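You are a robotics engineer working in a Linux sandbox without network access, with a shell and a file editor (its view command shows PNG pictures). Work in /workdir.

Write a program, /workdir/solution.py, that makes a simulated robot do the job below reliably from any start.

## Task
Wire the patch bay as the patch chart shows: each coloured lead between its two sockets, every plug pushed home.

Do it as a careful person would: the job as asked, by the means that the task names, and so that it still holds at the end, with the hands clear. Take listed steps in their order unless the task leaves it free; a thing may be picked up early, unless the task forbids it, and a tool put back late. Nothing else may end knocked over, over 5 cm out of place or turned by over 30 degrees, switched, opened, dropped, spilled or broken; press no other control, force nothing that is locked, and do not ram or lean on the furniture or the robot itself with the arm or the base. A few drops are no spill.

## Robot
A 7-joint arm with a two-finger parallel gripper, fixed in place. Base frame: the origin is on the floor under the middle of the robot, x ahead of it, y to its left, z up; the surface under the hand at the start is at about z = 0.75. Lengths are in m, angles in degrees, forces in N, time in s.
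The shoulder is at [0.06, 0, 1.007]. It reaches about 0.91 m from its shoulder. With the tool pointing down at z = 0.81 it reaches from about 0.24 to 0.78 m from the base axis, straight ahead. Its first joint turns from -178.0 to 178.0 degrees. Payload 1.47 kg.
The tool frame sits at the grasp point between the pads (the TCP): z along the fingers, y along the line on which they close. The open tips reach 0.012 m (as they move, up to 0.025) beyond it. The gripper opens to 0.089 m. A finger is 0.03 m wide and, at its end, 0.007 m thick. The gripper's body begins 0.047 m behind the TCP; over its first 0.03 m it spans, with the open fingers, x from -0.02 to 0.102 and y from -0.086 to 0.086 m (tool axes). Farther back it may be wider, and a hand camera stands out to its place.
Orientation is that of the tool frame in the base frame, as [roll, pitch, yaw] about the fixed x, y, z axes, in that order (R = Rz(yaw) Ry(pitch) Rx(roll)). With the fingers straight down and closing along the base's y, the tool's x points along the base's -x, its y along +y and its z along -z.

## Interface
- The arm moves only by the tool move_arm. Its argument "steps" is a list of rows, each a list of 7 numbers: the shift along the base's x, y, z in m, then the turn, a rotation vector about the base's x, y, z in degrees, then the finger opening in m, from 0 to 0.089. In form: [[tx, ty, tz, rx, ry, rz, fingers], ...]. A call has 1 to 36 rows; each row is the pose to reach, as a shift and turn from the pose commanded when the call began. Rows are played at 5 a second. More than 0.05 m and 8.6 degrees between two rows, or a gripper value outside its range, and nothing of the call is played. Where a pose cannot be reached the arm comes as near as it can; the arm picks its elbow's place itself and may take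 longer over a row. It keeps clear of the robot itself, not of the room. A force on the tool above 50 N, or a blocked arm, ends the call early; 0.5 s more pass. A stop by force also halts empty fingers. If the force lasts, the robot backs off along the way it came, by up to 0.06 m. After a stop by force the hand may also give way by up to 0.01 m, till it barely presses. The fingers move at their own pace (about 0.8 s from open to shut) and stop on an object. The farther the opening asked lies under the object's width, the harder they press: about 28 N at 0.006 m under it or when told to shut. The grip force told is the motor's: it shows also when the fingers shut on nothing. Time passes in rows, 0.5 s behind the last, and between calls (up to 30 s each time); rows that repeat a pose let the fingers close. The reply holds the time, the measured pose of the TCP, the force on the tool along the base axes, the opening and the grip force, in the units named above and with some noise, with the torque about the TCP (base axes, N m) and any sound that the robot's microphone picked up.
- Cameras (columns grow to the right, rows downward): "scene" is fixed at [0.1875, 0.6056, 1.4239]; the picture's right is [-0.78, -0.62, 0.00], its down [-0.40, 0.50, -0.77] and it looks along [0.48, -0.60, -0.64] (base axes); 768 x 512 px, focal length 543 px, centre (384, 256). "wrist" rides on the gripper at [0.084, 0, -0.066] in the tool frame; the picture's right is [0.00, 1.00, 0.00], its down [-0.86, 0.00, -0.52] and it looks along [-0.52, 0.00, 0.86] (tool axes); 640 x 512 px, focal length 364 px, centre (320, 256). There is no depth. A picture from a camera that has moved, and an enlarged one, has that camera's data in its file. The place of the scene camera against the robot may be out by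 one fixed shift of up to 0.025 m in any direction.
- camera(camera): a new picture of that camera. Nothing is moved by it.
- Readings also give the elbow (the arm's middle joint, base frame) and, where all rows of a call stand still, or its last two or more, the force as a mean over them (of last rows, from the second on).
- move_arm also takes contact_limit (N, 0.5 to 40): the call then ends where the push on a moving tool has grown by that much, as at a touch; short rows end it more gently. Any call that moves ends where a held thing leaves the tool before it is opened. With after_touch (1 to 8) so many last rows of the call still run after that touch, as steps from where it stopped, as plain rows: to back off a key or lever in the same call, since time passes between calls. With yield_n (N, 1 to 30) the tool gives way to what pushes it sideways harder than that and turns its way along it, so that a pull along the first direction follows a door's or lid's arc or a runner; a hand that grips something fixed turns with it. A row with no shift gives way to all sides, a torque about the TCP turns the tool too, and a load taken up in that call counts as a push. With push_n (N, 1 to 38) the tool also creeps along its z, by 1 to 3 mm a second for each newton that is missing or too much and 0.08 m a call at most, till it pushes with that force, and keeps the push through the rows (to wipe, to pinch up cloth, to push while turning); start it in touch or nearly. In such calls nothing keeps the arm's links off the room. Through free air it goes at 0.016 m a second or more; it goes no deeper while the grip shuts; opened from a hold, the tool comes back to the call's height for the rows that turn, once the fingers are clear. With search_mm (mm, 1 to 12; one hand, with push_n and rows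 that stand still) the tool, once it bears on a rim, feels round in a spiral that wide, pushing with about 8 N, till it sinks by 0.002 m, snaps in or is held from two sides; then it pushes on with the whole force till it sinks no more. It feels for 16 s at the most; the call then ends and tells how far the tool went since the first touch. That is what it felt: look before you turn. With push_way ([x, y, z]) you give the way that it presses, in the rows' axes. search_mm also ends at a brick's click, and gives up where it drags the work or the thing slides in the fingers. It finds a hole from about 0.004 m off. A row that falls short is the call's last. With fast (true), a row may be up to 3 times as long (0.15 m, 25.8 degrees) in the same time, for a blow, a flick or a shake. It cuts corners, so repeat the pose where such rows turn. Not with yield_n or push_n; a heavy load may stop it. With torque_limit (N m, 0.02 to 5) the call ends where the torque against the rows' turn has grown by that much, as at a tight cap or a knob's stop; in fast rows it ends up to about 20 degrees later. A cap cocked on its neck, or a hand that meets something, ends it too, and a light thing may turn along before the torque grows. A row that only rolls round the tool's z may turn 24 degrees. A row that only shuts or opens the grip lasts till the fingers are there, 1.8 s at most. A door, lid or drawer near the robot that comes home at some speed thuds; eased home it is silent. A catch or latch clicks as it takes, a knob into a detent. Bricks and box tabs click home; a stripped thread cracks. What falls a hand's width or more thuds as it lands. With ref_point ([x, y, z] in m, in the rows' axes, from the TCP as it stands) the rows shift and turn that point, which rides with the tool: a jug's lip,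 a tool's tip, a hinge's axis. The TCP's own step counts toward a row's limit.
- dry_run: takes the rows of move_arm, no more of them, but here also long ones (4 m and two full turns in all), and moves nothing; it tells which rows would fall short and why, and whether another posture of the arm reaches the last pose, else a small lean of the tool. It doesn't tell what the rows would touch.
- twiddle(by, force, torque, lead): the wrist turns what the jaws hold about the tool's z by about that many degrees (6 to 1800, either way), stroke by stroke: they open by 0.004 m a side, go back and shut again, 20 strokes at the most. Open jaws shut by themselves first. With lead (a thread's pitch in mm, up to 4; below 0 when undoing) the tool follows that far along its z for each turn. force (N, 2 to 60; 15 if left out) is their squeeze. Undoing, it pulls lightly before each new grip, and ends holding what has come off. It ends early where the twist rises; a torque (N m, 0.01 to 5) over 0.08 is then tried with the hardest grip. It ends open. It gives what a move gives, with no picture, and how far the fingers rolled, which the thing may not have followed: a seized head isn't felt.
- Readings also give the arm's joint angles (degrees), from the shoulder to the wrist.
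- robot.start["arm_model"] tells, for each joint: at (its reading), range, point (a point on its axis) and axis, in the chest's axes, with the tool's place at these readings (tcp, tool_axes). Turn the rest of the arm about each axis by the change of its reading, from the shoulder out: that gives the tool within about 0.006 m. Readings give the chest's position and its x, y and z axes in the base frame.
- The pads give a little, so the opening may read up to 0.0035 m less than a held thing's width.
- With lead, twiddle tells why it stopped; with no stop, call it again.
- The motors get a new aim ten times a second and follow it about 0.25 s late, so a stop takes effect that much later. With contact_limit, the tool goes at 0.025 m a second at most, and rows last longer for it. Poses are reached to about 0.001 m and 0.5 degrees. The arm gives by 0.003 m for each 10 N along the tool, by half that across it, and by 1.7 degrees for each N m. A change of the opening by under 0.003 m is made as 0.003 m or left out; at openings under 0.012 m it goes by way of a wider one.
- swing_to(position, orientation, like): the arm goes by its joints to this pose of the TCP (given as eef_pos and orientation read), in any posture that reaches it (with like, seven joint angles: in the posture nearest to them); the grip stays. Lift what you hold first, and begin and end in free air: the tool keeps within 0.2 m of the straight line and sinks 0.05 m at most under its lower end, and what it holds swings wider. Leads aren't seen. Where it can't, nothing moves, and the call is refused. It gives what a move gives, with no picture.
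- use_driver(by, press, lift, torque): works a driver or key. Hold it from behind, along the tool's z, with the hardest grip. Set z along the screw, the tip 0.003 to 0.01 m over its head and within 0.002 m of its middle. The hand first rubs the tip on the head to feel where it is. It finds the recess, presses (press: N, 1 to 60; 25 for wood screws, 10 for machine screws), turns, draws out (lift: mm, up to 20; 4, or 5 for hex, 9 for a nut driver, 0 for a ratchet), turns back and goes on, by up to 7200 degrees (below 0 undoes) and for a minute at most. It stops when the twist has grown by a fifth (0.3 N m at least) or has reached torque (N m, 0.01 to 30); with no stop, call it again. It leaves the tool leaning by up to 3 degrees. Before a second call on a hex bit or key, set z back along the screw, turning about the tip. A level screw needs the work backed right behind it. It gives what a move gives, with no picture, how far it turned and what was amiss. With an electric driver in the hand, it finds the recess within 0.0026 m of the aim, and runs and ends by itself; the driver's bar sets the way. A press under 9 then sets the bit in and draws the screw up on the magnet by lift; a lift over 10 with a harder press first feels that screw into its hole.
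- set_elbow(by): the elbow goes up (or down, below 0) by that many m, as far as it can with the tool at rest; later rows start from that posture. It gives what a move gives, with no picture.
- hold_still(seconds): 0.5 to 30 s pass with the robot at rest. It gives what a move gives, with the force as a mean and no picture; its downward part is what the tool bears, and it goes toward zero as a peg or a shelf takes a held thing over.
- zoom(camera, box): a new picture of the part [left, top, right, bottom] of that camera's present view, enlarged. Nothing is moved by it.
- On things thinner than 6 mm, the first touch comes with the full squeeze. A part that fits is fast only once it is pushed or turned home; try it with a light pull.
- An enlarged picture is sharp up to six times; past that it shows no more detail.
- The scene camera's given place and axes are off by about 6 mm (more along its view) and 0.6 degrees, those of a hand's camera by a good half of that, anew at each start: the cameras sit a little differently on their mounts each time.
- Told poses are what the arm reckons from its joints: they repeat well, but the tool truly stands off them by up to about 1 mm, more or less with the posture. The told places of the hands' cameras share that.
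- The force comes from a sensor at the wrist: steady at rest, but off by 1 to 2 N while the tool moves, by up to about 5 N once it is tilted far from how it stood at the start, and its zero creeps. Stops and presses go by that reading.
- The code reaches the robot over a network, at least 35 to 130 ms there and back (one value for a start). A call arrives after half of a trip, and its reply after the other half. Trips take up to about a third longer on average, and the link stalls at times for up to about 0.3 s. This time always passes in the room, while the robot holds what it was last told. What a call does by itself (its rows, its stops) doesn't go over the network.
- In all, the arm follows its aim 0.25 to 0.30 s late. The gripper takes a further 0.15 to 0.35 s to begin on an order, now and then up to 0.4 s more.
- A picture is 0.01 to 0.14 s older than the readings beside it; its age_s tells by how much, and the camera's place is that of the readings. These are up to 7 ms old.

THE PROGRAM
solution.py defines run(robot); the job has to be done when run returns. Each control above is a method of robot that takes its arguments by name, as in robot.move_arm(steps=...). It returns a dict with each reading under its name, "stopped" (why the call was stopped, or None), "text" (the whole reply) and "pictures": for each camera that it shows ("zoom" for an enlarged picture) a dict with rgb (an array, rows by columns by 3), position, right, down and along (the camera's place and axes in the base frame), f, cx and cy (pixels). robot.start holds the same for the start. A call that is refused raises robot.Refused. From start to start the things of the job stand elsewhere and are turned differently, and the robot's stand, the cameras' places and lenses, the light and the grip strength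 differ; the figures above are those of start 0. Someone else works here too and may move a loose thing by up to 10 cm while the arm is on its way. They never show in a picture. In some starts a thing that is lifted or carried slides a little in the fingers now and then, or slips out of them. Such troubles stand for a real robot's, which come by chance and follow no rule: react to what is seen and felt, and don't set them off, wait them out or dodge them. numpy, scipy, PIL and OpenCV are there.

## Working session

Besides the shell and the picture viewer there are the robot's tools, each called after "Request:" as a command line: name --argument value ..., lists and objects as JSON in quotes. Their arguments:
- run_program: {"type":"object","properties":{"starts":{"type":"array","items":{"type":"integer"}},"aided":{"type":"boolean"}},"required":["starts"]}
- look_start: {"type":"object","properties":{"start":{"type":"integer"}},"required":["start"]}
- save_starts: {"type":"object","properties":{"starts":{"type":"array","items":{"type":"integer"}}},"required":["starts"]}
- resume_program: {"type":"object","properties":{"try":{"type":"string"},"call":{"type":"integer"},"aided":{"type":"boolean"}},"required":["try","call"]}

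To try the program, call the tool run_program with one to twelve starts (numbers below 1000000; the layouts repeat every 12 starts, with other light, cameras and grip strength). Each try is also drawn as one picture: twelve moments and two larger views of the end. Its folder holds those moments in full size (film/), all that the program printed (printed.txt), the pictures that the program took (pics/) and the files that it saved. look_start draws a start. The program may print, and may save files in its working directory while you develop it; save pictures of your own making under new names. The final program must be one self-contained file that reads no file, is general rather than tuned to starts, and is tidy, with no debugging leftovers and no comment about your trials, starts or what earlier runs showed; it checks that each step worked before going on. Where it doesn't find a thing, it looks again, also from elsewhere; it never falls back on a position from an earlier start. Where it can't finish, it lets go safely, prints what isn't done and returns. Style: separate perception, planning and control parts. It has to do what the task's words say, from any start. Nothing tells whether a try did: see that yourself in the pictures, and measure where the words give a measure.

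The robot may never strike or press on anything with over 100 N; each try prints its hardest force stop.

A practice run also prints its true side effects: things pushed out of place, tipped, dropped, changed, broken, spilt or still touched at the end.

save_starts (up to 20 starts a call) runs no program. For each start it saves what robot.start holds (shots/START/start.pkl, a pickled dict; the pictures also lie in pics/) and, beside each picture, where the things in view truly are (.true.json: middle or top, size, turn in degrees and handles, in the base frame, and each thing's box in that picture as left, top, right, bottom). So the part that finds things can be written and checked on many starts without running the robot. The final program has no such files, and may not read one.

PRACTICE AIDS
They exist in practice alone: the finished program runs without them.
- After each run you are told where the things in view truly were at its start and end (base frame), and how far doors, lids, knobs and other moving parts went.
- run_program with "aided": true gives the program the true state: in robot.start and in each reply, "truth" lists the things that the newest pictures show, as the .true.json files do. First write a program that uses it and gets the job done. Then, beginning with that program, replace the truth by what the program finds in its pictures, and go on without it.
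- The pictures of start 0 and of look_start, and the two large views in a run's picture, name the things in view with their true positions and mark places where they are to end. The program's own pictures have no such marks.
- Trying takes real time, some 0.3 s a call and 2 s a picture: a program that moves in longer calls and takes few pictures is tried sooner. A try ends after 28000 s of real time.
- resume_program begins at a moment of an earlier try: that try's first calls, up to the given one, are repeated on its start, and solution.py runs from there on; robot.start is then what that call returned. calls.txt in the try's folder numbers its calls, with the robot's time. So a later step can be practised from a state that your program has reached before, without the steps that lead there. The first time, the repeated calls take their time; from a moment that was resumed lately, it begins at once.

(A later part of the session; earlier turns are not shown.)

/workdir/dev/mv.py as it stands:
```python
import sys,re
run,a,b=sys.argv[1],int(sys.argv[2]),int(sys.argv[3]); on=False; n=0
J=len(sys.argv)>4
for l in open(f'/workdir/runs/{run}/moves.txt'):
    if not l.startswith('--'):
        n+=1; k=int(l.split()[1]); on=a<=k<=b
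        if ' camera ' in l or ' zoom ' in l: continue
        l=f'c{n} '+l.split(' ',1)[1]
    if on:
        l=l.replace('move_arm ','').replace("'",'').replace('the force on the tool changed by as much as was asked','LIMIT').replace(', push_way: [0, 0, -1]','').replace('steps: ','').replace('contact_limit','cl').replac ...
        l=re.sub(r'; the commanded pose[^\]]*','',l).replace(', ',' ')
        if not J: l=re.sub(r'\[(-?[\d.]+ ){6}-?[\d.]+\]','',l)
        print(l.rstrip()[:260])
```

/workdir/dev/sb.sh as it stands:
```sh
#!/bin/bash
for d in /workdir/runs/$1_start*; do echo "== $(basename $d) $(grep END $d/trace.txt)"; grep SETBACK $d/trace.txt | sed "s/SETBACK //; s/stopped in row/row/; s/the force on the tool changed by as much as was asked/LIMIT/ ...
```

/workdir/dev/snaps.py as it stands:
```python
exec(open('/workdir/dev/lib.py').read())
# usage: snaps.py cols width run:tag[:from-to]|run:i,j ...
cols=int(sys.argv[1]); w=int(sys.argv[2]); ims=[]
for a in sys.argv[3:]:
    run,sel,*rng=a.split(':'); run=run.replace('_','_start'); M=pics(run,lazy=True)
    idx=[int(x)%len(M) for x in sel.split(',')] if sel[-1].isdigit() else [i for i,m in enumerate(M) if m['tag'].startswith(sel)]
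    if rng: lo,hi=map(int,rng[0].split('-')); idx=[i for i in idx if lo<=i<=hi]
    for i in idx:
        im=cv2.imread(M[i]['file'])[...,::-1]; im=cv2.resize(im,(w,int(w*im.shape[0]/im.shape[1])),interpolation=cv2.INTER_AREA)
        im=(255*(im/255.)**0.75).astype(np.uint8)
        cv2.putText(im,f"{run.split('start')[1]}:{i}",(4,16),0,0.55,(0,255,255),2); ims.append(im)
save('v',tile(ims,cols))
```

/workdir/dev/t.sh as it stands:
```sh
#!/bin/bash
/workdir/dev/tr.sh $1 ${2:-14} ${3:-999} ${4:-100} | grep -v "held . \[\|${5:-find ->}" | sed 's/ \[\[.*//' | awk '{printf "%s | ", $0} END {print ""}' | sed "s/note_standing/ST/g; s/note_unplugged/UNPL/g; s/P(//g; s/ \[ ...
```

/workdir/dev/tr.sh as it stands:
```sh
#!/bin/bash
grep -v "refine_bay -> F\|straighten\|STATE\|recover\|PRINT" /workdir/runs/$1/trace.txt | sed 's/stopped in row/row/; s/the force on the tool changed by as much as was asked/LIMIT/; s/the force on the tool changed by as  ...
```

Request:
run_program --starts '[120,121,122,123,124,125,126,127,128,129,130,131]'

```text
start 120: the program ran to its end; ended at 1951 s after 721 calls; force stops 0; side effects: none; picture: runs/048_start120/film.png
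truly, at the start (base frame, m): green patch lead middle [0.607, 0.322, 0.753]; green plug middle [0.488, 0.347, 0.757], turned -91.0 degrees; green plug middle [0.487, 0.301, 0.757], turned -91.0 degrees; white patch lead middle [0.589, 0.223, 0.753]; white plug middle [0.468, 0.245, 0.757], turned -89.0 degrees; white plug middle [0.469, 0.199, 0.757], turned -89.0 degrees; red patch lead middle [0.81, 0.153, 0.753]; red plug middle [0.695, 0.193, 0.757], turned -98.0 degrees; red plug middle [0.688, 0.148, 0.757], turned -98.0 degrees; blue patch lead middle [0.669, -0.28, 0.753]; blue plug middle [0.549, -0.256, 0.757], turned -90.0 degrees; blue plug middle [0.549, -0.302, 0.757], turned -90.0 degrees; yellow patch lead middle [0.711, -0.361, 0.754]; yellow plug middle [0.592, -0.334, 0.757], turned -92.0 degrees; yellow plug middle [0.591, -0.38, 0.757], turned -92.0 degrees; purple patch lead middle [0.589, -0.38, 0.753]
truly, at the end (base frame, m): green patch lead middle [0.602, -0.05, 0.888]; green plug middle [0.659, -0.04, 0.813], turned 177.0 degrees; green plug middle [0.601, 0.039, 0.813], turned -160.0 degrees; white patch lead middle [0.609, -0.149, 0.886]; white plug middle [0.65, -0.112, 0.813], turned 178.0 degrees; white plug middle [0.589, -0.068, 0.813], turned -153.0 degrees; red patch lead middle [0.632, 0.033, 0.92]; red plug middle [0.671, 0.067, 0.813], turned -179.0 degrees; red plug middle [0.605, 0.075, 0.813], turned -148.0 degrees; blue patch lead middle [0.598, -0.183, 0.881]; blue plug middle [0.646, -0.147, 0.813], turned 171.0 degrees; blue plug middle [0.585, -0.104, 0.813], turned -114.0 degrees; yellow patch lead middle [0.633, -0.006, 0.928]; yellow plug middle [0.667, 0.031, 0.813], turned 178.0 degrees; yellow plug middle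 [0.597, 0.003, 0.813], turned -79.0 degrees; purple patch lead middle [0.621, -0.136, 0.927]
All leads are wired.
12 home 0 setbacks

start 121: the program ran to its end; ended at 2159 s after 783 calls; force stops 0; side effects: none; picture: runs/048_start121/film.png
truly, at the start (base frame, m): green patch lead middle [0.55, 0.426, 0.753]; green plug middle [0.435, 0.385, 0.757], turned -60.0 degrees; green plug middle [0.458, 0.346, 0.757], turned -60.0 degrees; white patch lead middle [0.765, 0.256, 0.753]; white plug middle [0.653, 0.304, 0.757], turned -102.0 degrees; white plug middle [0.643, 0.259, 0.757], turned -102.0 degrees; red patch lead middle [0.518, 0.136, 0.753]; red plug middle [0.411, 0.134, 0.757], turned -97.0 degrees; red plug middle [0.405, 0.089, 0.757], turned -97.0 degrees; blue patch lead middle [0.697, -0.282, 0.753]; blue plug middle [0.58, -0.246, 0.757], turned -97.0 degrees; blue plug middle [0.575, -0.291, 0.757], turned -97.0 degrees; yellow patch lead middle [0.569, -0.403, 0.753]; yellow plug middle [0.471, -0.333, 0.757], turned -118.0 degrees; yellow plug middle [0.449, -0.374, 0.757], turned -118.0 degrees; purple patch lead middle [0.724, -0.445, 0.753]
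truly, at the end (base frame, m): green patch lead middle [0.548, -0.038, 0.889]; green plug middle [0.603, -0.022, 0.813], turned -178.0 degrees; green plug middle [0.534, 0.047, 0.813], turned -106.0 degrees; white patch lead middle [0.556, -0.129, 0.899]; white plug middle [0.605, -0.094, 0.813], turned -175.0 degrees; white plug middle [0.538, -0.061, 0.813], turned -104.0 degrees; red patch lead middle [0.578, 0.046, 0.908]; red plug middle [0.598, 0.086, 0.813], turned -175.0 degrees; red plug middle [0.532, 0.083, 0.813], turned -129.0 degrees; blue patch lead middle [0.564, -0.174, 0.875]; blue plug middle [0.607, -0.13, 0.813], turned 171.0 degrees; blue plug middle [0.539, -0.097, 0.813], turned -105.0 degrees; yellow patch lead middle [0.589, 0.004, 0.92]; yellow plug middle [0.6, 0.05, 0.813], turned -178.0 degrees; yellow plug middle [0.535, 0.011, 0.813], turned -12.0 degrees; purple patch lead middle [0.585, -0.128, 0.926]
All leads are wired.
12 home 0 setbacks

start 122: the program ran to its end; ended at 2019 s after 725 calls; force stops 0; side effects: none; picture: runs/048_start122/film.png
truly, at the start (base frame, m): green patch lead middle [0.526, 0.388, 0.753]; green plug middle [0.427, 0.419, 0.757], turned -119.0 degrees; green plug middle [0.405, 0.379, 0.757], turned -119.0 degrees; white patch lead middle [0.782, 0.339, 0.753]; white plug middle [0.67, 0.387, 0.757], turned -104.0 degrees; white plug middle [0.659, 0.343, 0.757], turned -104.0 degrees; red patch lead middle [0.592, 0.354, 0.753]; red plug middle [0.478, 0.308, 0.757], turned -57.0 degrees; red plug middle [0.503, 0.27, 0.757], turned -57.0 degrees; blue patch lead middle [0.691, -0.164, 0.753]; blue plug middle [0.571, -0.142, 0.757], turned -90.0 degrees; blue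 plug middle [0.572, -0.188, 0.757], turned -90.0 degrees; yellow patch lead middle [0.654, -0.278, 0.753]; yellow plug middle [0.535, -0.252, 0.757], turned -91.0 degrees; yellow plug middle [0.534, -0.298, 0.757], turned -91.0 degrees; purple patch lead middle [0.754, -0.283, 0.756]
truly, at the end (base frame, m): green patch lead middle [0.554, 0.053, 0.895]; green plug middle [0.589, 0.077, 0.813], turned -157.0 degrees; green plug middle [0.509, 0.134, 0.813], turned -106.0 degrees; white patch lead middle [0.576, -0.039, 0.89]; white plug middle [0.604, 0.007, 0.813], turned -157.0 degrees; white plug middle [0.532, 0.028, 0.813], turned -94.0 degrees; red patch lead middle [0.54, 0.14, 0.921]; red plug middle [0.566, 0.183, 0.813], turned -158.0 degrees; red plug middle [0.502, 0.169, 0.813], turned -136.0 degrees; blue patch lead middle [0.578, -0.077, 0.884]; blue plug middle [0.611, -0.028, 0.813], turned -158.0 degrees; blue plug middle [0.539, -0.007, 0.813], turned -95.0 degrees; yellow patch lead middle [0.564, 0.098, 0.923]; yellow plug middle [0.574, 0.148, 0.813], turned -159.0 degrees; yellow plug middle [0.517, 0.099, 0.813], turned -35.0 degrees; purple patch lead middle [0.586, -0.029, 0.927]
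All leads are wired.
12 home 0 setbacks

start 123: the program ran to its end; ended at 4586 s after 1513 calls; force stops 0; side effects: none; picture: runs/048_start123/film.png
truly, at the start (base frame, m): green patch lead middle [0.539, 0.253, 0.756]; green plug middle [0.452, 0.337, 0.757], turned -123.0 degrees; green plug middle [0.424, 0.297, 0.757], turned -122.0 degrees; white patch lead middle [0.514, 0.224, 0.755]; white plug middle [0.398, 0.183, 0.757], turned -58.0 degrees; white plug middle [0.422, 0.144, 0.757], turned -61.0 degrees; red patch lead middle [0.707, 0.158, 0.753]; red plug middle [0.589, 0.189, 0.757], turned -94.0 degrees; red plug middle [0.586, 0.144, 0.757], turned -94.0 degrees; blue patch lead middle [0.535, -0.198, 0.753]; blue plug middle [0.426, -0.143, 0.757], turned -106.0 degrees; blue plug middle [0.414, -0.188, 0.757], turned -106.0 degrees; yellow patch lead middle [0.743, -0.328, 0.753]; yellow plug middle [0.622, -0.337, 0.757], turned -75.0 degrees; yellow plug middle [0.634, -0.382, 0.757], turned -75.0 degrees; purple patch lead middle [0.633, -0.527, 0.753]
truly, at the end (base frame, m): green patch lead middle [0.593, -0.059, 0.85]; green plug middle [0.572, 0.038, 0.813], turned 16.0 degrees; green plug middle [0.622, -0.046, 0.813], turned -87.0 degrees; white patch lead middle [0.363, -0.077, 0.769]; white plug middle [0.431, 0.019, 0.757], turned 3.0 degrees; white plug middle [0.304, -0.026, 0.757], turned -88.0 degrees; red patch lead middle [0.603, 0.011, 0.897]; red plug middle [0.644, 0.059, 0.813], turned 179.0 degrees; red plug middle [0.58, 0.073, 0.813], turned -150.0 degrees; blue patch lead middle [0.555, -0.168, 0.852]; blue plug middle [0.6, -0.152, 0.813], turned 72.0 degrees; blue plug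 middle [0.543, -0.103, 0.813], turned -32.0 degrees; yellow patch lead middle [0.583, -0.043, 0.881]; yellow plug middle [0.637, 0.024, 0.813], turned 171.0 degrees; yellow plug middle [0.565, 0.002, 0.813], turned -25.0 degrees; purple patch lead middle [0.606, -0.166, 0.854]
cut short
10 home 14 setbacks

start 124: the program ran to its end; ended at 1992 s after 724 calls; force stops 0; side effects: none; picture: runs/048_start124/film.png
truly, at the start (base frame, m): green patch lead middle [0.528, 0.325, 0.753]; green plug middle [0.419, 0.271, 0.757], turned -53.0 degrees; green plug middle [0.447, 0.234, 0.757], turned -53.0 degrees; white patch lead middle [0.734, 0.291, 0.753]; white plug middle [0.615, 0.317, 0.757], turned -91.0 degrees; white plug middle [0.614, 0.271, 0.757], turned -91.0 degrees; red patch lead middle [0.76, 0.185, 0.753]; red plug middle [0.66, 0.219, 0.757], turned -86.0 degrees; red plug middle [0.663, 0.173, 0.757], turned -86.0 degrees; blue patch lead middle [0.759, -0.23, 0.753]; blue plug middle [0.643, -0.267, 0.757], turned -62.0 degrees; blue plug middle [0.665, -0.307, 0.757], turned -62.0 degrees; yellow patch lead middle [0.627, -0.37, 0.753]; yellow plug middle [0.527, -0.3, 0.757], turned -114.0 degrees; yellow plug middle [0.508, -0.342, 0.757], turned -114.0 degrees; purple patch lead middle [0.621, -0.452, 0.753]
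truly, at the end (base frame, m): green patch lead middle [0.556, -0.046, 0.882]; green plug middle [0.615, -0.036, 0.813], turned 170.0 degrees; green plug middle [0.557, 0.042, 0.813], turned -112.0 degrees; white patch lead middle [0.565, -0.144, 0.889]; white plug middle [0.608, -0.108, 0.813], turned 159.0 degrees; white plug middle [0.545, -0.066, 0.813], turned -113.0 degrees; red patch lead middle [0.588, 0.087, 0.913]; red plug middle [0.626, 0.071, 0.813], turned -176.0 degrees; red plug middle [0.56, 0.078, 0.813], turned 92.0 degrees; blue patch lead middle [0.556, -0.18, 0.883]; blue plug middle [0.604, -0.144, 0.813], turned 171.0 degrees; blue plug middle [0.542, -0.101, 0.813], turned -112.0 degrees; yellow patch lead middle [0.595, -0.008, 0.924]; yellow plug middle [0.622, 0.035, 0.813], turned 178.0 degrees; yellow plug middle [0.553, 0.006, 0.813], turned -47.0 degrees; purple patch lead middle [0.578, -0.137, 0.927]
All leads are wired.
12 home 0 setbacks

start 125: the program ran to its end; ended at 1989 s after 735 calls; force stops 0; side effects: none; picture: runs/048_start125/film.png
truly, at the start (base frame, m): green patch lead middle [0.536, 0.313, 0.753]; green plug middle [0.421, 0.272, 0.757], turned -60.0 degrees; green plug middle [0.444, 0.232, 0.757], turned -60.0 degrees; white patch lead middle [0.756, 0.281, 0.753]; white plug middle [0.635, 0.295, 0.757], turned -86.0 degrees; white plug middle [0.638, 0.249, 0.757], turned -86.0 degrees; red patch lead middle [0.671, 0.17, 0.753]; red plug middle [0.554, 0.205, 0.757], turned -96.0 degrees; red plug middle [0.55, 0.16, 0.757], turned -96.0 degrees; blue patch lead middle [0.771, -0.27, 0.753]; blue plug middle [0.649, -0.266, 0.757], turned -81.0 degrees; blue plug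 middle [0.657, -0.312, 0.757], turned -81.0 degrees; yellow patch lead middle [0.591, -0.312, 0.753]; yellow plug middle [0.483, -0.252, 0.757], turned -92.0 degrees; yellow plug middle [0.481, -0.297, 0.757], turned -92.0 degrees; purple patch lead middle [0.648, -0.498, 0.753]
truly, at the end (base frame, m): green patch lead middle [0.526, -0.035, 0.896]; green plug middle [0.583, -0.021, 0.813], turned 176.0 degrees; green plug middle [0.513, 0.047, 0.813], turned -102.0 degrees; white patch lead middle [0.552, -0.135, 0.892]; white plug middle [0.587, -0.093, 0.813], turned 180.0 degrees; white plug middle [0.519, -0.061, 0.813], turned -143.0 degrees; red patch lead middle [0.534, 0.039, 0.912]; red plug middle [0.576, 0.087, 0.813], turned -177.0 degrees; red plug middle [0.51, 0.083, 0.813], turned -153.0 degrees; blue patch lead middle [0.547, -0.171, 0.889]; blue plug middle [0.589, -0.129, 0.813], turned -180.0 degrees; blue plug middle [0.521, -0.097, 0.813], turned -103.0 degrees; yellow patch lead middle [0.537, 0.005, 0.926]; yellow plug middle [0.579, 0.051, 0.813], turned -176.0 degrees; yellow plug middle [0.515, 0.011, 0.813], turned -100.0 degrees; purple patch lead middle [0.554, -0.12, 0.928]
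All leads are wired.
12 home 0 setbacks

start 126: the program ran to its end; ended at 2220 s after 792 calls; force stops 0; side effects: none; picture: runs/048_start126/film.png
truly, at the start (base frame, m): green patch lead middle [0.717, 0.452, 0.753]; green plug middle [0.599, 0.42, 0.757], turned -64.0 degrees; green plug middle [0.62, 0.378, 0.757], turned -64.0 degrees; white patch lead middle [0.56, 0.287, 0.755]; white plug middle [0.445, 0.292, 0.759], turned 79.0 degrees; white plug middle [0.445, 0.252, 0.757], turned 113.0 degrees; red patch lead middle [0.562, 0.211, 0.753]; red plug middle [0.446, 0.171, 0.757], turned -62.0 degrees; red plug middle [0.467, 0.137, 0.757], turned -63.0 degrees; blue patch lead middle [0.6, -0.25, 0.753]; blue plug middle [0.48, -0.224, 0.757], turned -88.0 degrees; blue plug middle [0.481, -0.27, 0.757], turned -88.0 degrees; yellow patch lead middle [0.651, -0.407, 0.753]; yellow plug middle [0.55, -0.339, 0.757], turned -114.0 degrees; yellow plug middle [0.532, -0.381, 0.757], turned -111.0 degrees; purple patch lead middle [0.719, -0.474, 0.757]
truly, at the end (base frame, m): green patch lead middle [0.612, -0.058, 0.887]; green plug middle [0.67, -0.045, 0.813], turned 177.0 degrees; green plug middle [0.604, 0.027, 0.813], turned -106.0 degrees; white patch lead middle [0.615, -0.135, 0.915]; white plug middle [0.604, -0.081, 0.813], turned 4.0 degrees; white plug middle [0.67, -0.117, 0.813], turned -16.0 degrees; red patch lead middle [0.639, 0.017, 0.913]; red plug middle [0.67, 0.063, 0.813], turned -178.0 degrees; red plug middle [0.604, 0.063, 0.813], turned -106.0 degrees; blue patch lead middle [0.625, -0.193, 0.881]; blue plug middle [0.67, -0.153, 0.813], turned -180.0 degrees; blue plug middle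 [0.604, -0.117, 0.813], turned -101.0 degrees; yellow patch lead middle [0.65, -0.014, 0.924]; yellow plug middle [0.67, 0.027, 0.813], turned 171.0 degrees; yellow plug middle [0.604, -0.009, 0.813], turned -12.0 degrees; purple patch lead middle [0.63, -0.14, 0.925]
All leads are wired.
12 home 0 setbacks

start 127: the program ran to its end; ended at 2079 s after 761 calls; force stops 0; side effects: none; picture: runs/048_start127/film.png
truly, at the start (base frame, m): green patch lead middle [0.524, 0.421, 0.753]; green plug middle [0.408, 0.4, 0.757], turned -77.0 degrees; green plug middle [0.418, 0.356, 0.757], turned -77.0 degrees; white patch lead middle [0.69, 0.379, 0.753]; white plug middle [0.57, 0.404, 0.757], turned -91.0 degrees; white plug middle [0.569, 0.358, 0.757], turned -91.0 degrees; red patch lead middle [0.592, 0.278, 0.753]; red plug middle [0.47, 0.29, 0.757], turned -85.0 degrees; red plug middle [0.474, 0.244, 0.757], turned -85.0 degrees; blue patch lead middle [0.749, -0.177, 0.753]; blue plug middle [0.649, -0.155, 0.757], turned -94.0 degrees; blue plug middle [0.646, -0.201, 0.757], turned -94.0 degrees; yellow patch lead middle [0.601, -0.242, 0.753]; yellow plug middle [0.479, -0.242, 0.757], turned -78.0 degrees; yellow plug middle [0.488, -0.287, 0.757], turned -78.0 degrees; purple patch lead middle [0.703, -0.385, 0.753]
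truly, at the end (base frame, m): green patch lead middle [0.535, 0.052, 0.895]; green plug middle [0.585, 0.065, 0.813], turned -167.0 degrees; green plug middle [0.521, 0.139, 0.813], turned -151.0 degrees; white patch lead middle [0.544, -0.046, 0.892]; white plug middle [0.582, -0.007, 0.813], turned -168.0 degrees; white plug middle [0.518, 0.031, 0.813], turned -171.0 degrees; red patch lead middle [0.554, 0.127, 0.912]; red plug middle [0.588, 0.173, 0.813], turned 165.0 degrees; red plug middle [0.522, 0.175, 0.813], turned -112.0 degrees; blue patch lead middle [0.559, -0.072, 0.873]; blue plug middle [0.581, -0.043, 0.813], turned -174.0 degrees; blue plug middle [0.516, -0.004, 0.813], turned -167.0 degrees; yellow patch lead middle [0.558, 0.095, 0.927]; yellow plug middle [0.587, 0.137, 0.813], turned -176.0 degrees; yellow plug middle [0.52, 0.103, 0.813], turned -77.0 degrees; purple patch lead middle [0.546, -0.031, 0.928]
All leads are wired.
12 home 0 setbacks

start 128: the program ran to its end; ended at 2039 s after 759 calls; force stops 0; side effects: none; picture: runs/048_start128/film.png
truly, at the start (base frame, m): green patch lead middle [0.61, 0.433, 0.753]; green plug middle [0.491, 0.407, 0.757], turned -67.0 degrees; green plug middle [0.509, 0.365, 0.757], turned -67.0 degrees; white patch lead middle [0.579, 0.26, 0.753]; white plug middle [0.458, 0.28, 0.757], turned -88.0 degrees; white plug middle [0.46, 0.234, 0.757], turned -88.0 degrees; red patch lead middle [0.697, 0.204, 0.753]; red plug middle [0.575, 0.199, 0.757], turned -77.0 degrees; red plug middle [0.585, 0.154, 0.757], turned -77.0 degrees; blue patch lead middle [0.644, -0.244, 0.753]; blue plug middle [0.523, -0.255, 0.757], turned -74.0 degrees; blue plug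 middle [0.536, -0.299, 0.757], turned -74.0 degrees; yellow patch lead middle [0.694, -0.349, 0.753]; yellow plug middle [0.572, -0.346, 0.757], turned -81.0 degrees; yellow plug middle [0.579, -0.391, 0.757], turned -81.0 degrees; purple patch lead middle [0.702, -0.422, 0.753]
truly, at the end (base frame, m): green patch lead middle [0.513, -0.05, 0.881]; green plug middle [0.572, -0.033, 0.813], turned 179.0 degrees; green plug middle [0.503, 0.036, 0.813], turned -106.0 degrees; white patch lead middle [0.529, -0.125, 0.92]; white plug middle [0.575, -0.105, 0.813], turned -171.0 degrees; white plug middle [0.507, -0.072, 0.813], turned -144.0 degrees; red patch lead middle [0.534, 0.037, 0.922]; red plug middle [0.567, 0.075, 0.813], turned -171.0 degrees; red plug middle [0.501, 0.072, 0.813], turned -139.0 degrees; blue patch lead middle [0.546, -0.146, 0.926]; blue plug middle [0.576, -0.141, 0.813], turned 178.0 degrees; blue plug middle [0.509, -0.108, 0.813], turned -104.0 degrees; yellow patch lead middle [0.551, -0.006, 0.922]; yellow plug middle [0.569, 0.039, 0.813], turned 179.0 degrees; yellow plug middle [0.504, 0.0, 0.813], turned -13.0 degrees; purple patch lead middle [0.539, -0.137, 0.927]
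All leads are wired.
12 home 1 setbacks

start 129: the program ran to its end; ended at 3159 s after 1131 calls; force stops 0; side effects: none; picture: runs/048_start129/film.png
truly, at the start (base frame, m): green patch lead middle [0.7, 0.326, 0.753]; green plug middle [0.58, 0.303, 0.757], turned -68.0 degrees; green plug middle [0.598, 0.26, 0.757], turned -68.0 degrees; white patch lead middle [0.648, 0.157, 0.753]; white plug middle [0.536, 0.207, 0.757], turned -103.0 degrees; white plug middle [0.526, 0.162, 0.757], turned -103.0 degrees; red patch lead middle [0.541, -0.031, 0.753]; red plug middle [0.452, 0.052, 0.757], turned -122.0 degrees; red plug middle [0.427, 0.014, 0.757], turned -122.0 degrees; blue patch lead middle [0.523, -0.304, 0.754]; blue plug middle [0.452, -0.245, 0.757], turned -67.0 degrees; blue plug middle [0.47, -0.287, 0.757], turned -67.0 degrees; yellow patch lead middle [0.553, -0.436, 0.753]; yellow plug middle [0.441, -0.387, 0.757], turned -103.0 degrees; yellow plug middle [0.431, -0.432, 0.757], turned -103.0 degrees; purple patch lead middle [0.604, -0.516, 0.753]
truly, at the end (base frame, m): green patch lead middle [0.583, -0.166, 0.89]; green plug middle [0.639, -0.147, 0.813], turned -175.0 degrees; green plug middle [0.569, -0.079, 0.813], turned -163.0 degrees; white patch lead middle [0.603, -0.249, 0.898]; white plug middle [0.642, -0.219, 0.813], turned -176.0 degrees; white plug middle [0.574, -0.186, 0.813], turned -134.0 degrees; red patch lead middle [0.584, -0.028, 0.908]; red plug middle [0.634, -0.04, 0.813], turned 157.0 degrees; red plug middle [0.567, -0.043, 0.813], turned -134.0 degrees; blue patch lead middle [0.63, -0.209, 0.842]; blue plug middle [0.644, -0.255, 0.813], turned -177.0 degrees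; blue plug middle [0.576, -0.222, 0.813], turned 6.0 degrees; yellow patch lead middle [0.603, -0.114, 0.929]; yellow plug middle [0.635, -0.075, 0.813], turned -177.0 degrees; yellow plug middle [0.571, -0.115, 0.813], turned -81.0 degrees; purple patch lead middle [0.623, -0.266, 0.92]
All leads are wired.
12 home 8 setbacks

start 130: the program ran to its end; ended at 1942 s after 721 calls; force stops 0; side effects: none; picture: runs/048_start130/film.png
truly, at the start (base frame, m): green patch lead middle [0.55, 0.406, 0.753]; green plug middle [0.461, 0.49, 0.757], turned -123.0 degrees; green plug middle [0.436, 0.451, 0.757], turned -123.0 degrees; white patch lead middle [0.639, 0.323, 0.754]; white plug middle [0.543, 0.395, 0.757], turned -121.0 degrees; white plug middle [0.52, 0.355, 0.757], turned -121.0 degrees; red patch lead middle [0.735, 0.25, 0.753]; red plug middle [0.617, 0.283, 0.757], turned -95.0 degrees; red plug middle [0.613, 0.237, 0.757], turned -95.0 degrees; blue patch lead middle [0.67, -0.164, 0.753]; blue plug middle [0.549, -0.151, 0.757], turned -85.0 degrees; blue plug middle [0.553, -0.197, 0.757], turned -85.0 degrees; yellow patch lead middle [0.568, -0.262, 0.753]; yellow plug middle [0.453, -0.221, 0.757], turned -99.0 degrees; yellow plug middle [0.446, -0.266, 0.757], turned -99.0 degrees; purple patch lead middle [0.786, -0.299, 0.753]
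truly, at the end (base frame, m): green patch lead middle [0.552, 0.044, 0.889]; green plug middle [0.606, 0.064, 0.813], turned -176.0 degrees; green plug middle [0.536, 0.131, 0.813], turned -138.0 degrees; white patch lead middle [0.577, -0.049, 0.891]; white plug middle [0.611, -0.008, 0.813], turned -172.0 degrees; white plug middle [0.543, 0.023, 0.813], turned -104.0 degrees; red patch lead middle [0.565, 0.133, 0.921]; red plug middle [0.599, 0.172, 0.813], turned -174.0 degrees; red plug middle [0.533, 0.167, 0.813], turned -145.0 degrees; blue patch lead middle [0.573, -0.087, 0.888]; blue plug middle [0.613, -0.044, 0.813], turned -179.0 degrees; blue plug middle [0.545, -0.012, 0.813], turned -105.0 degrees; yellow patch lead middle [0.577, 0.098, 0.928]; yellow plug middle [0.601, 0.136, 0.813], turned -180.0 degrees; yellow plug middle [0.538, 0.095, 0.813], turned -18.0 degrees; purple patch lead middle [0.587, -0.041, 0.927]
All leads are wired.
12 home 0 setbacks

start 131: the program ran to its end; ended at 2272 s after 801 calls; force stops 0; side effects: none; picture: runs/048_start131/film.png
truly, at the start (base frame, m): green patch lead middle [0.571, 0.238, 0.753]; green plug middle [0.475, 0.314, 0.757], turned -117.0 degrees; green plug middle [0.454, 0.273, 0.757], turned -117.0 degrees; white patch lead middle [0.734, 0.271, 0.753]; white plug middle [0.629, 0.333, 0.757], turned -110.0 degrees; white plug middle [0.614, 0.29, 0.757], turned -110.0 degrees; red patch lead middle [0.599, 0.084, 0.753]; red plug middle [0.488, 0.136, 0.757], turned -104.0 degrees; red plug middle [0.477, 0.091, 0.757], turned -104.0 degrees; blue patch lead middle [0.822, -0.175, 0.753]; blue plug middle [0.708, -0.217, 0.757], turned -59.0 degrees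; blue plug middle [0.732, -0.257, 0.757], turned -59.0 degrees; yellow patch lead middle [0.671, -0.219, 0.753]; yellow plug middle [0.549, -0.224, 0.757], turned -77.0 degrees; yellow plug middle [0.559, -0.269, 0.757], turned -77.0 degrees; purple patch lead middle [0.604, -0.346, 0.753]
truly, at the end (base frame, m): green patch lead middle [0.631, 0.01, 0.877]; green plug middle [0.687, 0.027, 0.813], turned -173.0 degrees; green plug middle [0.625, 0.102, 0.813], turned -151.0 degrees; white patch lead middle [0.644, -0.083, 0.887]; white plug middle [0.684, -0.045, 0.813], turned -170.0 degrees; white plug middle [0.62, -0.006, 0.813], turned -109.0 degrees; red patch lead middle [0.666, 0.095, 0.91]; red plug middle [0.692, 0.135, 0.813], turned -128.0 degrees; red plug middle [0.626, 0.138, 0.813], turned -128.0 degrees; blue patch lead middle [0.638, -0.121, 0.88]; blue plug middle [0.682, -0.081, 0.813], turned -173.0 degrees; blue plug middle [0.618, -0.042, 0.813], turned -109.0 degrees; yellow patch lead middle [0.668, 0.054, 0.923]; yellow plug middle [0.69, 0.099, 0.813], turned -166.0 degrees; yellow plug middle [0.623, 0.066, 0.813], turned -44.0 degrees; purple patch lead middle [0.666, -0.074, 0.925]
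All leads are wired.
12 home 0 setbacks
```

```bash
cd /workdir; dev/sb.sh 048 150
```

```text
== 048_start120 #162 END 12 home 0 setbacks 1951.3
== 048_start121 #176 END 12 home 0 setbacks 2158.7
== 048_start122 #164 END 12 home 0 setbacks 2018.6
== 048_start123 #317 END 10 home 14 setbacks 4585.7
#86 the fingers missed the barrel [move_lead, pick_up, shut_on] 
#252 the plug does not show between the fingers [reseat, enter, take_aim, check_hold] 
#255 row 26: LIMIT [unplug, grasp_standing, move_until_touch] 
#256 row 25: LIMIT [press_again, _press, press_home, grasp_standing, move_until_touch] 
#257 row 25: LIMIT [reseat, unplug, grasp_standing, move_until_touch] 
#258 row 26: LIMIT [reseat, unplug, grasp_standing, move_until_touch] 
#259 row 25: LIMIT [press_again, _press, press_home, grasp_standing, move_until_touch] 
#260 row 25: LIMIT [reseat, unplug, grasp_standing, move_until_touch] 
#261 row 26: LIMIT [reseat, unplug, grasp_standing, move_until_touch] 
#262 row 26: LIMIT [press_again, _press, press_home, grasp_standing, move_until_touch] 
#263 row 25: LIMIT [reseat, unplug, grasp_standing, move_until_touch] 
#264 row 26: LIMIT [reseat, unplug, grasp_standing, move_until_touch] 
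#269 row 2: LIMIT [hoist] 
#290 the plug does not show between the fingers [insert_first, insert, enter, take_aim, check_hold] 
== 048_start124 #163 END 12 home 0 setbacks 1992.4
== 048_start125 #170 END 12 home 0 setbacks 1989.1
== 048_start126 #179 END 12 home 0 setbacks 2220.4
== 048_start127 #174 END 12 home 0 setbacks 2078.8
== 048_start128 #171 END 12 home 1 setbacks 2039.3
#115 a pose is out of reach [move_lead, lay, move, play] 
== 048_start129 #251 END 12 home 8 setbacks 3158.5
#80 the fingers missed the barrel [insert_second, pick_up, shut_on] x2
#121 a pose is out of reach [insert_second, insert, _press, press_home, grasp_standing, move_until_touch, move, play] 
#192 row 2: LIMIT [insert_second, pick_up, close_in, look_from, travel] 
#197 row 4: LIMIT [insert_second, pick_up, close_in, look_from, travel] x2
#208 row 3: LIMIT [insert_second, pick_up, shut_on, move_until_touch] 
#213 row 2: LIMIT [insert_second, pick_up, close_in, look_from, travel] 
== 048_start130 #162 END 12 home 0 setbacks 1941.9
== 048_start131 #181 END 12 home 0 setbacks 2271.8
```

```bash
cd /workdir; dev/t.sh 048_start123 14 999 90 | sed 's/ dr-\?[0-9]*//g; s/| #[0-9]* find_bay //g'
```

```text
#14 move_lead blue [0.404 -0.186 0.756] az163 | #17aw_out [0.513 -0.218 0.755] | #17 pull_up | #20 move_lead blue [0.358 -0.032 0.756] az96 | #25 insert_first blue [0.350 -0.015 0.756] az86 | #31 ST 6 blue 0.011 | #32 HEIGHT 6 0.2 | #34 unplug 6 | #34 UNPL 6 | #36 move_lead blue [0.424 -0.022 0.756] az109 | #41 move_lead blue [0.288 -0.079 0.756] az162 | #46 insert_first blue [0.349 -0.021 0.756] az104 | #52 ST 6 blue 0.011 | #53 HEIGHT 6 0.3 | #55 insert_second blue [0.439 0.015 0.756] az92 | #59 REGRIP 3 [4.7 -0. 8.3] 3.9 s33 | #62 ST 13 blue 0.012 | #63 HEIGHT 13 0.1 | #65 move_lead white [0.390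 0.179 0.760] az-147 | #68 slide_out | #71 move_lead green [0.351 -0.009 0.756] az103 | #77 move_lead white [0.307 -0.347 0.758] az-151 | #80 slide_out | #83 move_lead green [0.386 -0.108 0.756] az-82 | #86 SETBACK the fingers missed the barrel [move_lead, move_lead, pick_up, shut_on] | #90 move_lead green [0.290 -0.079 0.756] az-94 | #96 move_lead white [0.371 -0.278 0.757] az108 | #99 slide_out | #102 move_lead green [0.407 -0.142 0.756] az-127 | #105 slide_out | #113 move_lead white [0.308 -0.365 0.757] az-116 | #116 slide_out | #118 move_lead white [0.430 0.056 0.757] az99 | #121 slide_out | #123 insert_first white [0.349 0.017 0.760] az125 | #129 ST 5 white 0.010 | #130 HEIGHT 5 -0.0 | #132 insert_second white [0.392 0.014 0.761] az112 | #136 REGRIP 3 [4.3 0.1 -2.7] 13.3 s24 | #137 REGRIP 3 [-1.7 -0.1 3.8] 0.9 s36 | #140 ST 12 white 0.011 | #141 HEIGHT 12 0.7 | #143 move_lead purple [0.505 -0.496 0.757] az157 | #148 insert_first purple [0.455 0.047 0.757] az80 | #154 ST 4 purple 0.011 | #155 HEIGHT 4 0.4 | #157 insert_second purple [0.451 0.025 0.756] az120 | #161 REGRIP 3 [-4. 0. -6.1] 9.1 s28 | #163 plan_rocking -> [H([0.522 -0.172 0.852] 165 -30) H([0.521 -0.171 0.851] 165 -31)] | #164 ST 15 purple 0.011 | #165 HEIGHT 15 1.3 | #167 move_lead green [0.396 -0.065 0.756] az163 | #172 move_lead green [0.370 0.074 0.756] az45 | #177 insert_first green [0.375 0.089 0.756] az75 | #183 ST 3 green 0.011 | #184 HEIGHT 3 0.1 | #186 insert_second green [0.499 0.062 0.756] az73 | #190 REGRIP 3 [-3.3 -0. 1.5] 1.9 s35 | #193 ST 9 green 0.011 | #194 HEIGHT 9 0.3 | #196 move_lead yellow [0.624 -0.383 0.756] az-165 | #201 insert_first yellow [0.470 0.123 0.757] az77 | #207 ST 1 yellow 0.011 | #208 HEIGHT 1 0.3 | #210 insert_second yellow [0.460 0.104 0.756] az116 | #214 REGRIP 3 [-4.1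 0. -7.7] 10.5 s26 | #217 ST 10 yellow 0.012 | #218 HEIGHT 10 0.6 | #220 move_lead red [0.579 0.189 0.758] az176 | #225 insert_first red [0.463 0.204 0.756] az91 | #231 ST 0 red 0.011 | #232 HEIGHT 0 0.1 | #234 insert_second red [0.459 0.112 0.765] az130 | #238 REGRIP 3 [-8.2 -0.1 -4.5] 1.5 s36 | #241 ST 8 red 0.011 | #242 HEIGHT 8 0.1 | #243 inspect | #248 sh 0.000 | #248 sh 0.000 | #248 sh 0.000 | #248 sh 0.000 | #248 sh 0.000 | #248 sh 0.000 | #248 sh 0.000 | #248 sh 0.000 | #248 sh 0.004 | #248 ST 5 white 0.004 | #248 sh 0.000 | #248 sh 0.000 | #248 sh 0.000 | #248 inspect -> True | #249 HEIGHT 5 2.7 | #250 reseat 5 | #250 unplug 5 | #250 UNPL 5 | #252 held 3 None | #252 SETBACK the plug does not show between the fingers [reseat, enter, take_aim, c | #255 unplug 12 | #255 SETBACK row 26: LIMIT [unplug, grasp_standing, move_until_touch, move] | #256 SETBACK row 25: LIMIT [press_again, _press, press_home, grasp_standing, move | #257 reseat 12 | #257 unplug 12 | #257 SETBACK row 25: LIMIT [reseat, unplug, grasp_standing, move_until_touch, mov | #258 reseat 12 | #258 unplug 12 | #258 SETBACK row 26: LIMIT [reseat, unplug, grasp_standing, move_until_touch, mov | #259 SETBACK row 25: LIMIT [press_again, _press, press_home, grasp_standing, move | #260 reseat 12 | #260 unplug 12 | #260 SETBACK row 25: LIMIT [reseat, unplug, grasp_standing, move_until_touch, mov | #261 reseat 12 | #261 unplug 12 | #261 SETBACK row 26: LIMIT [reseat, unplug, grasp_standing, move_until_touch, mov | #262 SETBACK row 26: LIMIT [press_again, _press, press_home, grasp_standing, move | #263 reseat 12 | #263 unplug 12 | #263 SETBACK row 25: LIMIT [reseat, unplug, grasp_standing, move_until_touch, mov | #264 reseat 12 | #264 unplug 12 | #264 SETBACK row 26: LIMIT [reseat, unplug, grasp_standing, move_until_touch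, mov | #266 HEIGHT 12 1.2 | #269 unplug 12 | #269 UNPL 12 | #269 SETBACK row 2: LIMIT [hoist, move] | #270 plan_slackening -> [H([0.506 -0.027 0.896] 87 31) H([0.506 -0.027 0.896] 87 30)] | #270 plan_slackening -> [H([0.522 -0.029 0.905] 87 30) H([0.522 -0.029 0.905] 87 -75)] | #270 plan_slackening -> [H([0.532 -0.03 0.909] 88 -75) H([0.532 -0.03 0.909] 17 20)] | #270 plan_slackening -> [H([0.54 -0.03 0.904] 16 20) H([0.54 -0.03 0.904] 157 20)] | #272 insert_first white [0.464 -0.026 0.758] az46 | #288 clear_hole [0.605 -0.118 0.803] | #290 held 3 None | #290 SETBACK the plug does not show between the fingers [insert_first, insert, enter | #293 move_lead white [0.494 0.020 0.769] az122 | #298 move_lead white [0.424 0.029 0.756] az124 | #303 move_lead white [0.422 0.026 0.758] az123 | #308 move_lead white [0.416 0.019 0.757] az143 | #313 move_lead white [0.424 0.023 0.758] az115 | #317 END 10 home 14 setbacks 4585.7 | 
```

```bash
cd /workdir && dev/t.sh 048_start129 14 999 90 | sed 's/ dr-\?[0-9]*//g; s/| #[0-9]* find_bay //g'
```

```text
#15 move_lead red [0.445 0.054 0.765] az150 | #18aw_out [0.545 -0.006 0.757] | #18 pull_up | #22 move_lead yellow [0.434 -0.384 0.760] az167 | #27 move_lead blue [0.462 -0.288 0.756] az-157 | #30aw_out [0.537 -0.257 0.758] | #30 pull_up | #33 move_lead blue [0.372 -0.174 0.756] az113 | #38 insert_first blue [0.398 -0.238 0.759] az116 | #44 ST 6 blue 0.011 | #45 HEIGHT 6 0.3 | #47 insert_second blue [0.447 -0.192 0.756] az-165 | #52 insert_second blue [0.418 -0.225 0.756] az145 | #56 REGRIP 3 [-0.3 -0.1 2.7] 4.4 s41 | #59 ST 13 blue 0.011 | #60 HEIGHT 13 0.3 | #62 move_lead white [0.528 0.203 0.797] az171 | #67 insert_first white [0.428 -0.118 0.807] az109 | #73 ST 5 white 0.010 | #74 HEIGHT 5 0.3 | #76 insert_second white [0.421 -0.203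 0.818] az150 | #80 SETBACK the fingers missed the barrel [insert_second, pick_up, shut_on] | #83 insert_second white [0.423 -0.202 0.823] az146 | #87 SETBACK the fingers missed the barrel [insert_second, pick_up, shut_on] | #90 insert_second white [0.430 -0.199 0.763] az141 | #94 REGRIP 3 [-2.4 -0.1 2.3] 0.4 s37 | #97 ST 12 white 0.010 | #98 HEIGHT 12 -0.0 | #100 move_lead purple [0.480 -0.552 0.758] az-174 | #105 insert_first purple [0.456 -0.125 0.756] az92 | #111 ST 4 purple 0.012 | #112 HEIGHT 4 0.7 | #114 insert_second purple [0.435 -0.132 0.764] az136 | #118 REGRIP 3 [-3.8 0. -6.] 9.5 s27 | #121 ST 15 purple 0.012 | #121 SETBACK a pose is out of reach [insert_second, insert, _press, press_home, g | #123 HEIGHT 15 2.1 | #126 move_lead green [0.573 0.300 0.756] az-158 | #131 insert_first green [0.432 -0.046 0.756] az105 | #137 ST 3 green 0.012 | #138 HEIGHT 3 0.4 | #140 insert_second green [0.419 -0.120 0.756] az149 | #144 REGRIP 3 [5.7 0. 6.9] 6.1 s31 | #147 ST 9 green 0.012 | #148 HEIGHT 9 0.4 | #150 move_lead yellow [0.335 0.342 0.756] az-172 | #155 insert_first yellow [0.424 0.022 0.767] az106 | #163 ST 1 yellow 0.011 | #164 HEIGHT 1 0.3 | #166 insert_second yellow [0.410 -0.045 0.761] az151 | #170 REGRIP 3 [-2. 0. -2.9] 7.1 s30 | #173 ST 10 yellow 0.011 | #174 HEIGHT 10 0.6 | #176 move_lead red [0.337 0.217 0.757] az139 | #181 insert_first red [0.427 0.061 0.756] az105 | #187 ST 0 red 0.012 | #188 HEIGHT 0 0.0 | #190 insert_second red [0.517 -0.010 0.757] az58 | #192 SETBACK row 2: LIMIT [insert_second, pick_up, close_in, look_from, travel,  | #195 insert_second red [0.517 -0.010 0.757] az58 | #197 SETBACK row 4: LIMIT [insert_second, pick_up, close_in, look_from, travel,  | #200 insert_second red [0.518 -0.011 0.756] az58 | #202 SETBACK row 4: LIMIT [insert_second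, pick_up, close_in, look_from, travel,  | #205 insert_second red [0.518 -0.010 0.757] az58 | #208 SETBACK row 3: LIMIT [insert_second, pick_up, shut_on, move_until_touch, mov | #211 insert_second red [0.517 -0.010 0.757] az58 | #213 SETBACK row 2: LIMIT [insert_second, pick_up, close_in, look_from, travel,  | #216 unplug 0 | #216 UNPL 0 | #218 move_lead red [0.365 -0.007 0.756] az44 | #223 move_lead red [0.473 0.054 0.759] az142 | #228 insert_first red [0.425 0.053 0.758] az109 | #234 ST 0 red 0.010 | #235 HEIGHT 0 -0.1 | #237 insert_second red [0.535 0.034 0.756] az29 | #241 REGRIP 3 [-2. -0.1 1.2] 0.8 s36 | #244 ST 8 red 0.011 | #245 HEIGHT 8 -0.4 | #246 inspect | #251 sh 0.000 | #251 sh 0.000 | #251 sh 0.000 | #251 sh 0.000 | #251 sh 0.000 | #251 sh 0.000 | #251 sh 0.000 | #251 sh 0.000 | #251 sh 0.000 | #251 sh 0.000 | #251 sh 0.000 | #251 sh 0.000 | #251 inspect -> False | #251 END 12 home 8 setbacks 3158.5 | 
```

```bash
cd /workdir && python3 dev/snaps.py 4 480 048_123:243,245,246,247,248,130,249,250,251,252,253,266; python3 dev/mv.py 048_start123 248 252 | cut -c1-150 | tail -42
```

```text
--    standing_height -> 0.0000
--    standing_height -> 0.0000
--    standing_height -> 0.0040
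-- note_standing 5 white 0.0040
--    standing_height -> 0.0000
--    standing_height -> 0.0000
--    standing_height -> 0.0000
--    inspect -> True
c1113 248 {1} [0.4395 -0.001 1.08] [-179.9 -19.7 -0.2] [0.2 -0.9 1.0] 0.0884  [mf: [0.13 -0.71 1.01]]
-- STATE 1113
c1114 248 {1} [0.4396 -0.0011 1.08] [-179.9 -19.7 -0.2] [0.2 -0.8 1.1] 0.0884  [mf: [0.16 -0.66 1.02]]
c1115 248 {3} [0.4396 -0.001 1.08] [-179.9 -19.7 -0.2] [0.2 -0.6 1.1] 0.0207  [mf: [0.15 -0.66 1.04]]
c1116 248 {2} [0.486 -0.0259 1.0419] [179.9 -11.0 12.4] [-0.2 -0.7 0.7] 0.0207
c1117 248 {5 cl: 8} [0.6016 -0.0877 0.9403] [179.8 11.0 43.5] [0.0 -0.6 1.1] 0.0207
c1118 248 {1 cl: 8} [0.6252 -0.1011 0.9198] [179.9 15.1 49.7] [0.0 -0.6 1.4] 0.0207
c1119 248 {33 cl: 7} [0.6129 -0.1157 0.845] [179.8 14.7 49.7] [1.5 0.9 5.9] 0.0213
c1120 248 {3} [0.6125 -0.1159 0.8445] [179.8 14.8 49.7] [1.3 0.5 5.3] 0.0213  [mf: [1.45 0.82 5.61]]
c1121 248 {3} [0.613 -0.1161 0.8446] [179.7 15.0 49.7] [1.1 0.7 5.4] 0.0136  [mf: [1.28 0.62 5.38]]
c1122 248 {14 push_n: 28.61 yield_n: 1} [0.6133 -0.1162 0.8443] [-180.0 14.5 49.4] [-0.1 -1.2 28.7] 0.0136  [mf: [-1.86 -0.25 25.78]]
c1123 248 {8 push_n: 33.61 yield_n: 1} [0.6132 -0.1162 0.8443] [179.9 14.3 49.3] [-1.0 -0.6 34.2] 0.0136  [mf: [-1.13 -0.69 32.99]]
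c1124 248 {8 push_n: 6.61 yield_n: 1} [0.6132 -0.1162 0.8443] [-179.7 14.4 49.4] [1.3 -1.3 7.6] 0.0136  [mf: [4.14 -1.63 11.08]]
--    held 2 [2.6 1.5 0.4] 0.7 s16
-- HEIGHT 5 2.7
c1126 249 {3} [0.6135 -0.1161 0.8452] [-179.7 14.3 49.3] [1.2 -0.1 3.6] 0.0204  [mf: [0.98 -0.28 3.14]]
c1127 249 {4 cl: 7} [0.6171 -0.1084 0.8746] [-179.7 14.4 49.4] [0.1 -1.1 0.9] 0.0204
c1128 249 {17 cl: 7} [0.6437 -0.078 1.0345] [-179.7 14.4 49.4] [0.0 -0.7 1.1] 0.0204
c1130 250 {1} [0.6438 -0.0781 1.0344] [-179.7 14.4 49.4] [0.0 -0.9 1.1] 0.0204  [mf: [-0.01 -0.88 1.04]]
-- STATE 1130
-- reseat 5
-- unplug 5
c1131 250 {8} [0.4378 0.0006 1.0764] [-179.9 -20.2 0.1] [0.0 -1.0 0.9] 0.0204
c1132 250 {2} [0.4848 -0.0246 1.0366] [-180.0 -11.1 12.9] [0.0 -0.5 1.5] 0.0204
c1133 250 {5 cl: 8} [0.5997 -0.0861 0.935] [-179.9 10.4 43.8] [0.2 -1.0 1.2] 0.0204
c1134 250 {1 cl: 8} [0.6232 -0.0984 0.9151] [180.0 14.9 50.0] [0.2 -1.2 0.8] 0.0204
c1135 250 {33 cl: 7} [0.6109 -0.1136 0.84] [180.0 14.7 50.0] [1.9 1.4 4.7] 0.0204
c1136 250 {3} [0.6109 -0.1137 0.84] [179.9 14.7 50.0] [1.8 1.4 4.7] 0.0204  [mf: [1.87 1.32 4.77]]
c1137 250 {3} [0.6129 -0.1145 0.8395] [180.0 14.6 50.1] [6.0 -0.4 3.2] 0.0139  [mf: [5.42 -0.88 3.8]]
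c1138 250 {21 cl: 22.0} [0.6093 -0.1151 0.8748] [-179.4 15.1 50.2] [-2.3 -1.0 -0.2] 0.0136  [mf: [-1.95 -0.97 -3.09]]
-- note_unplugged 5
--    refine_bay -> F([ 0.585  -0.0568  0.8035] -10.0)
--    held 3 None
-- SETBACK the plug does not show between the fingers [reseat enter take_aim check_hold]
```

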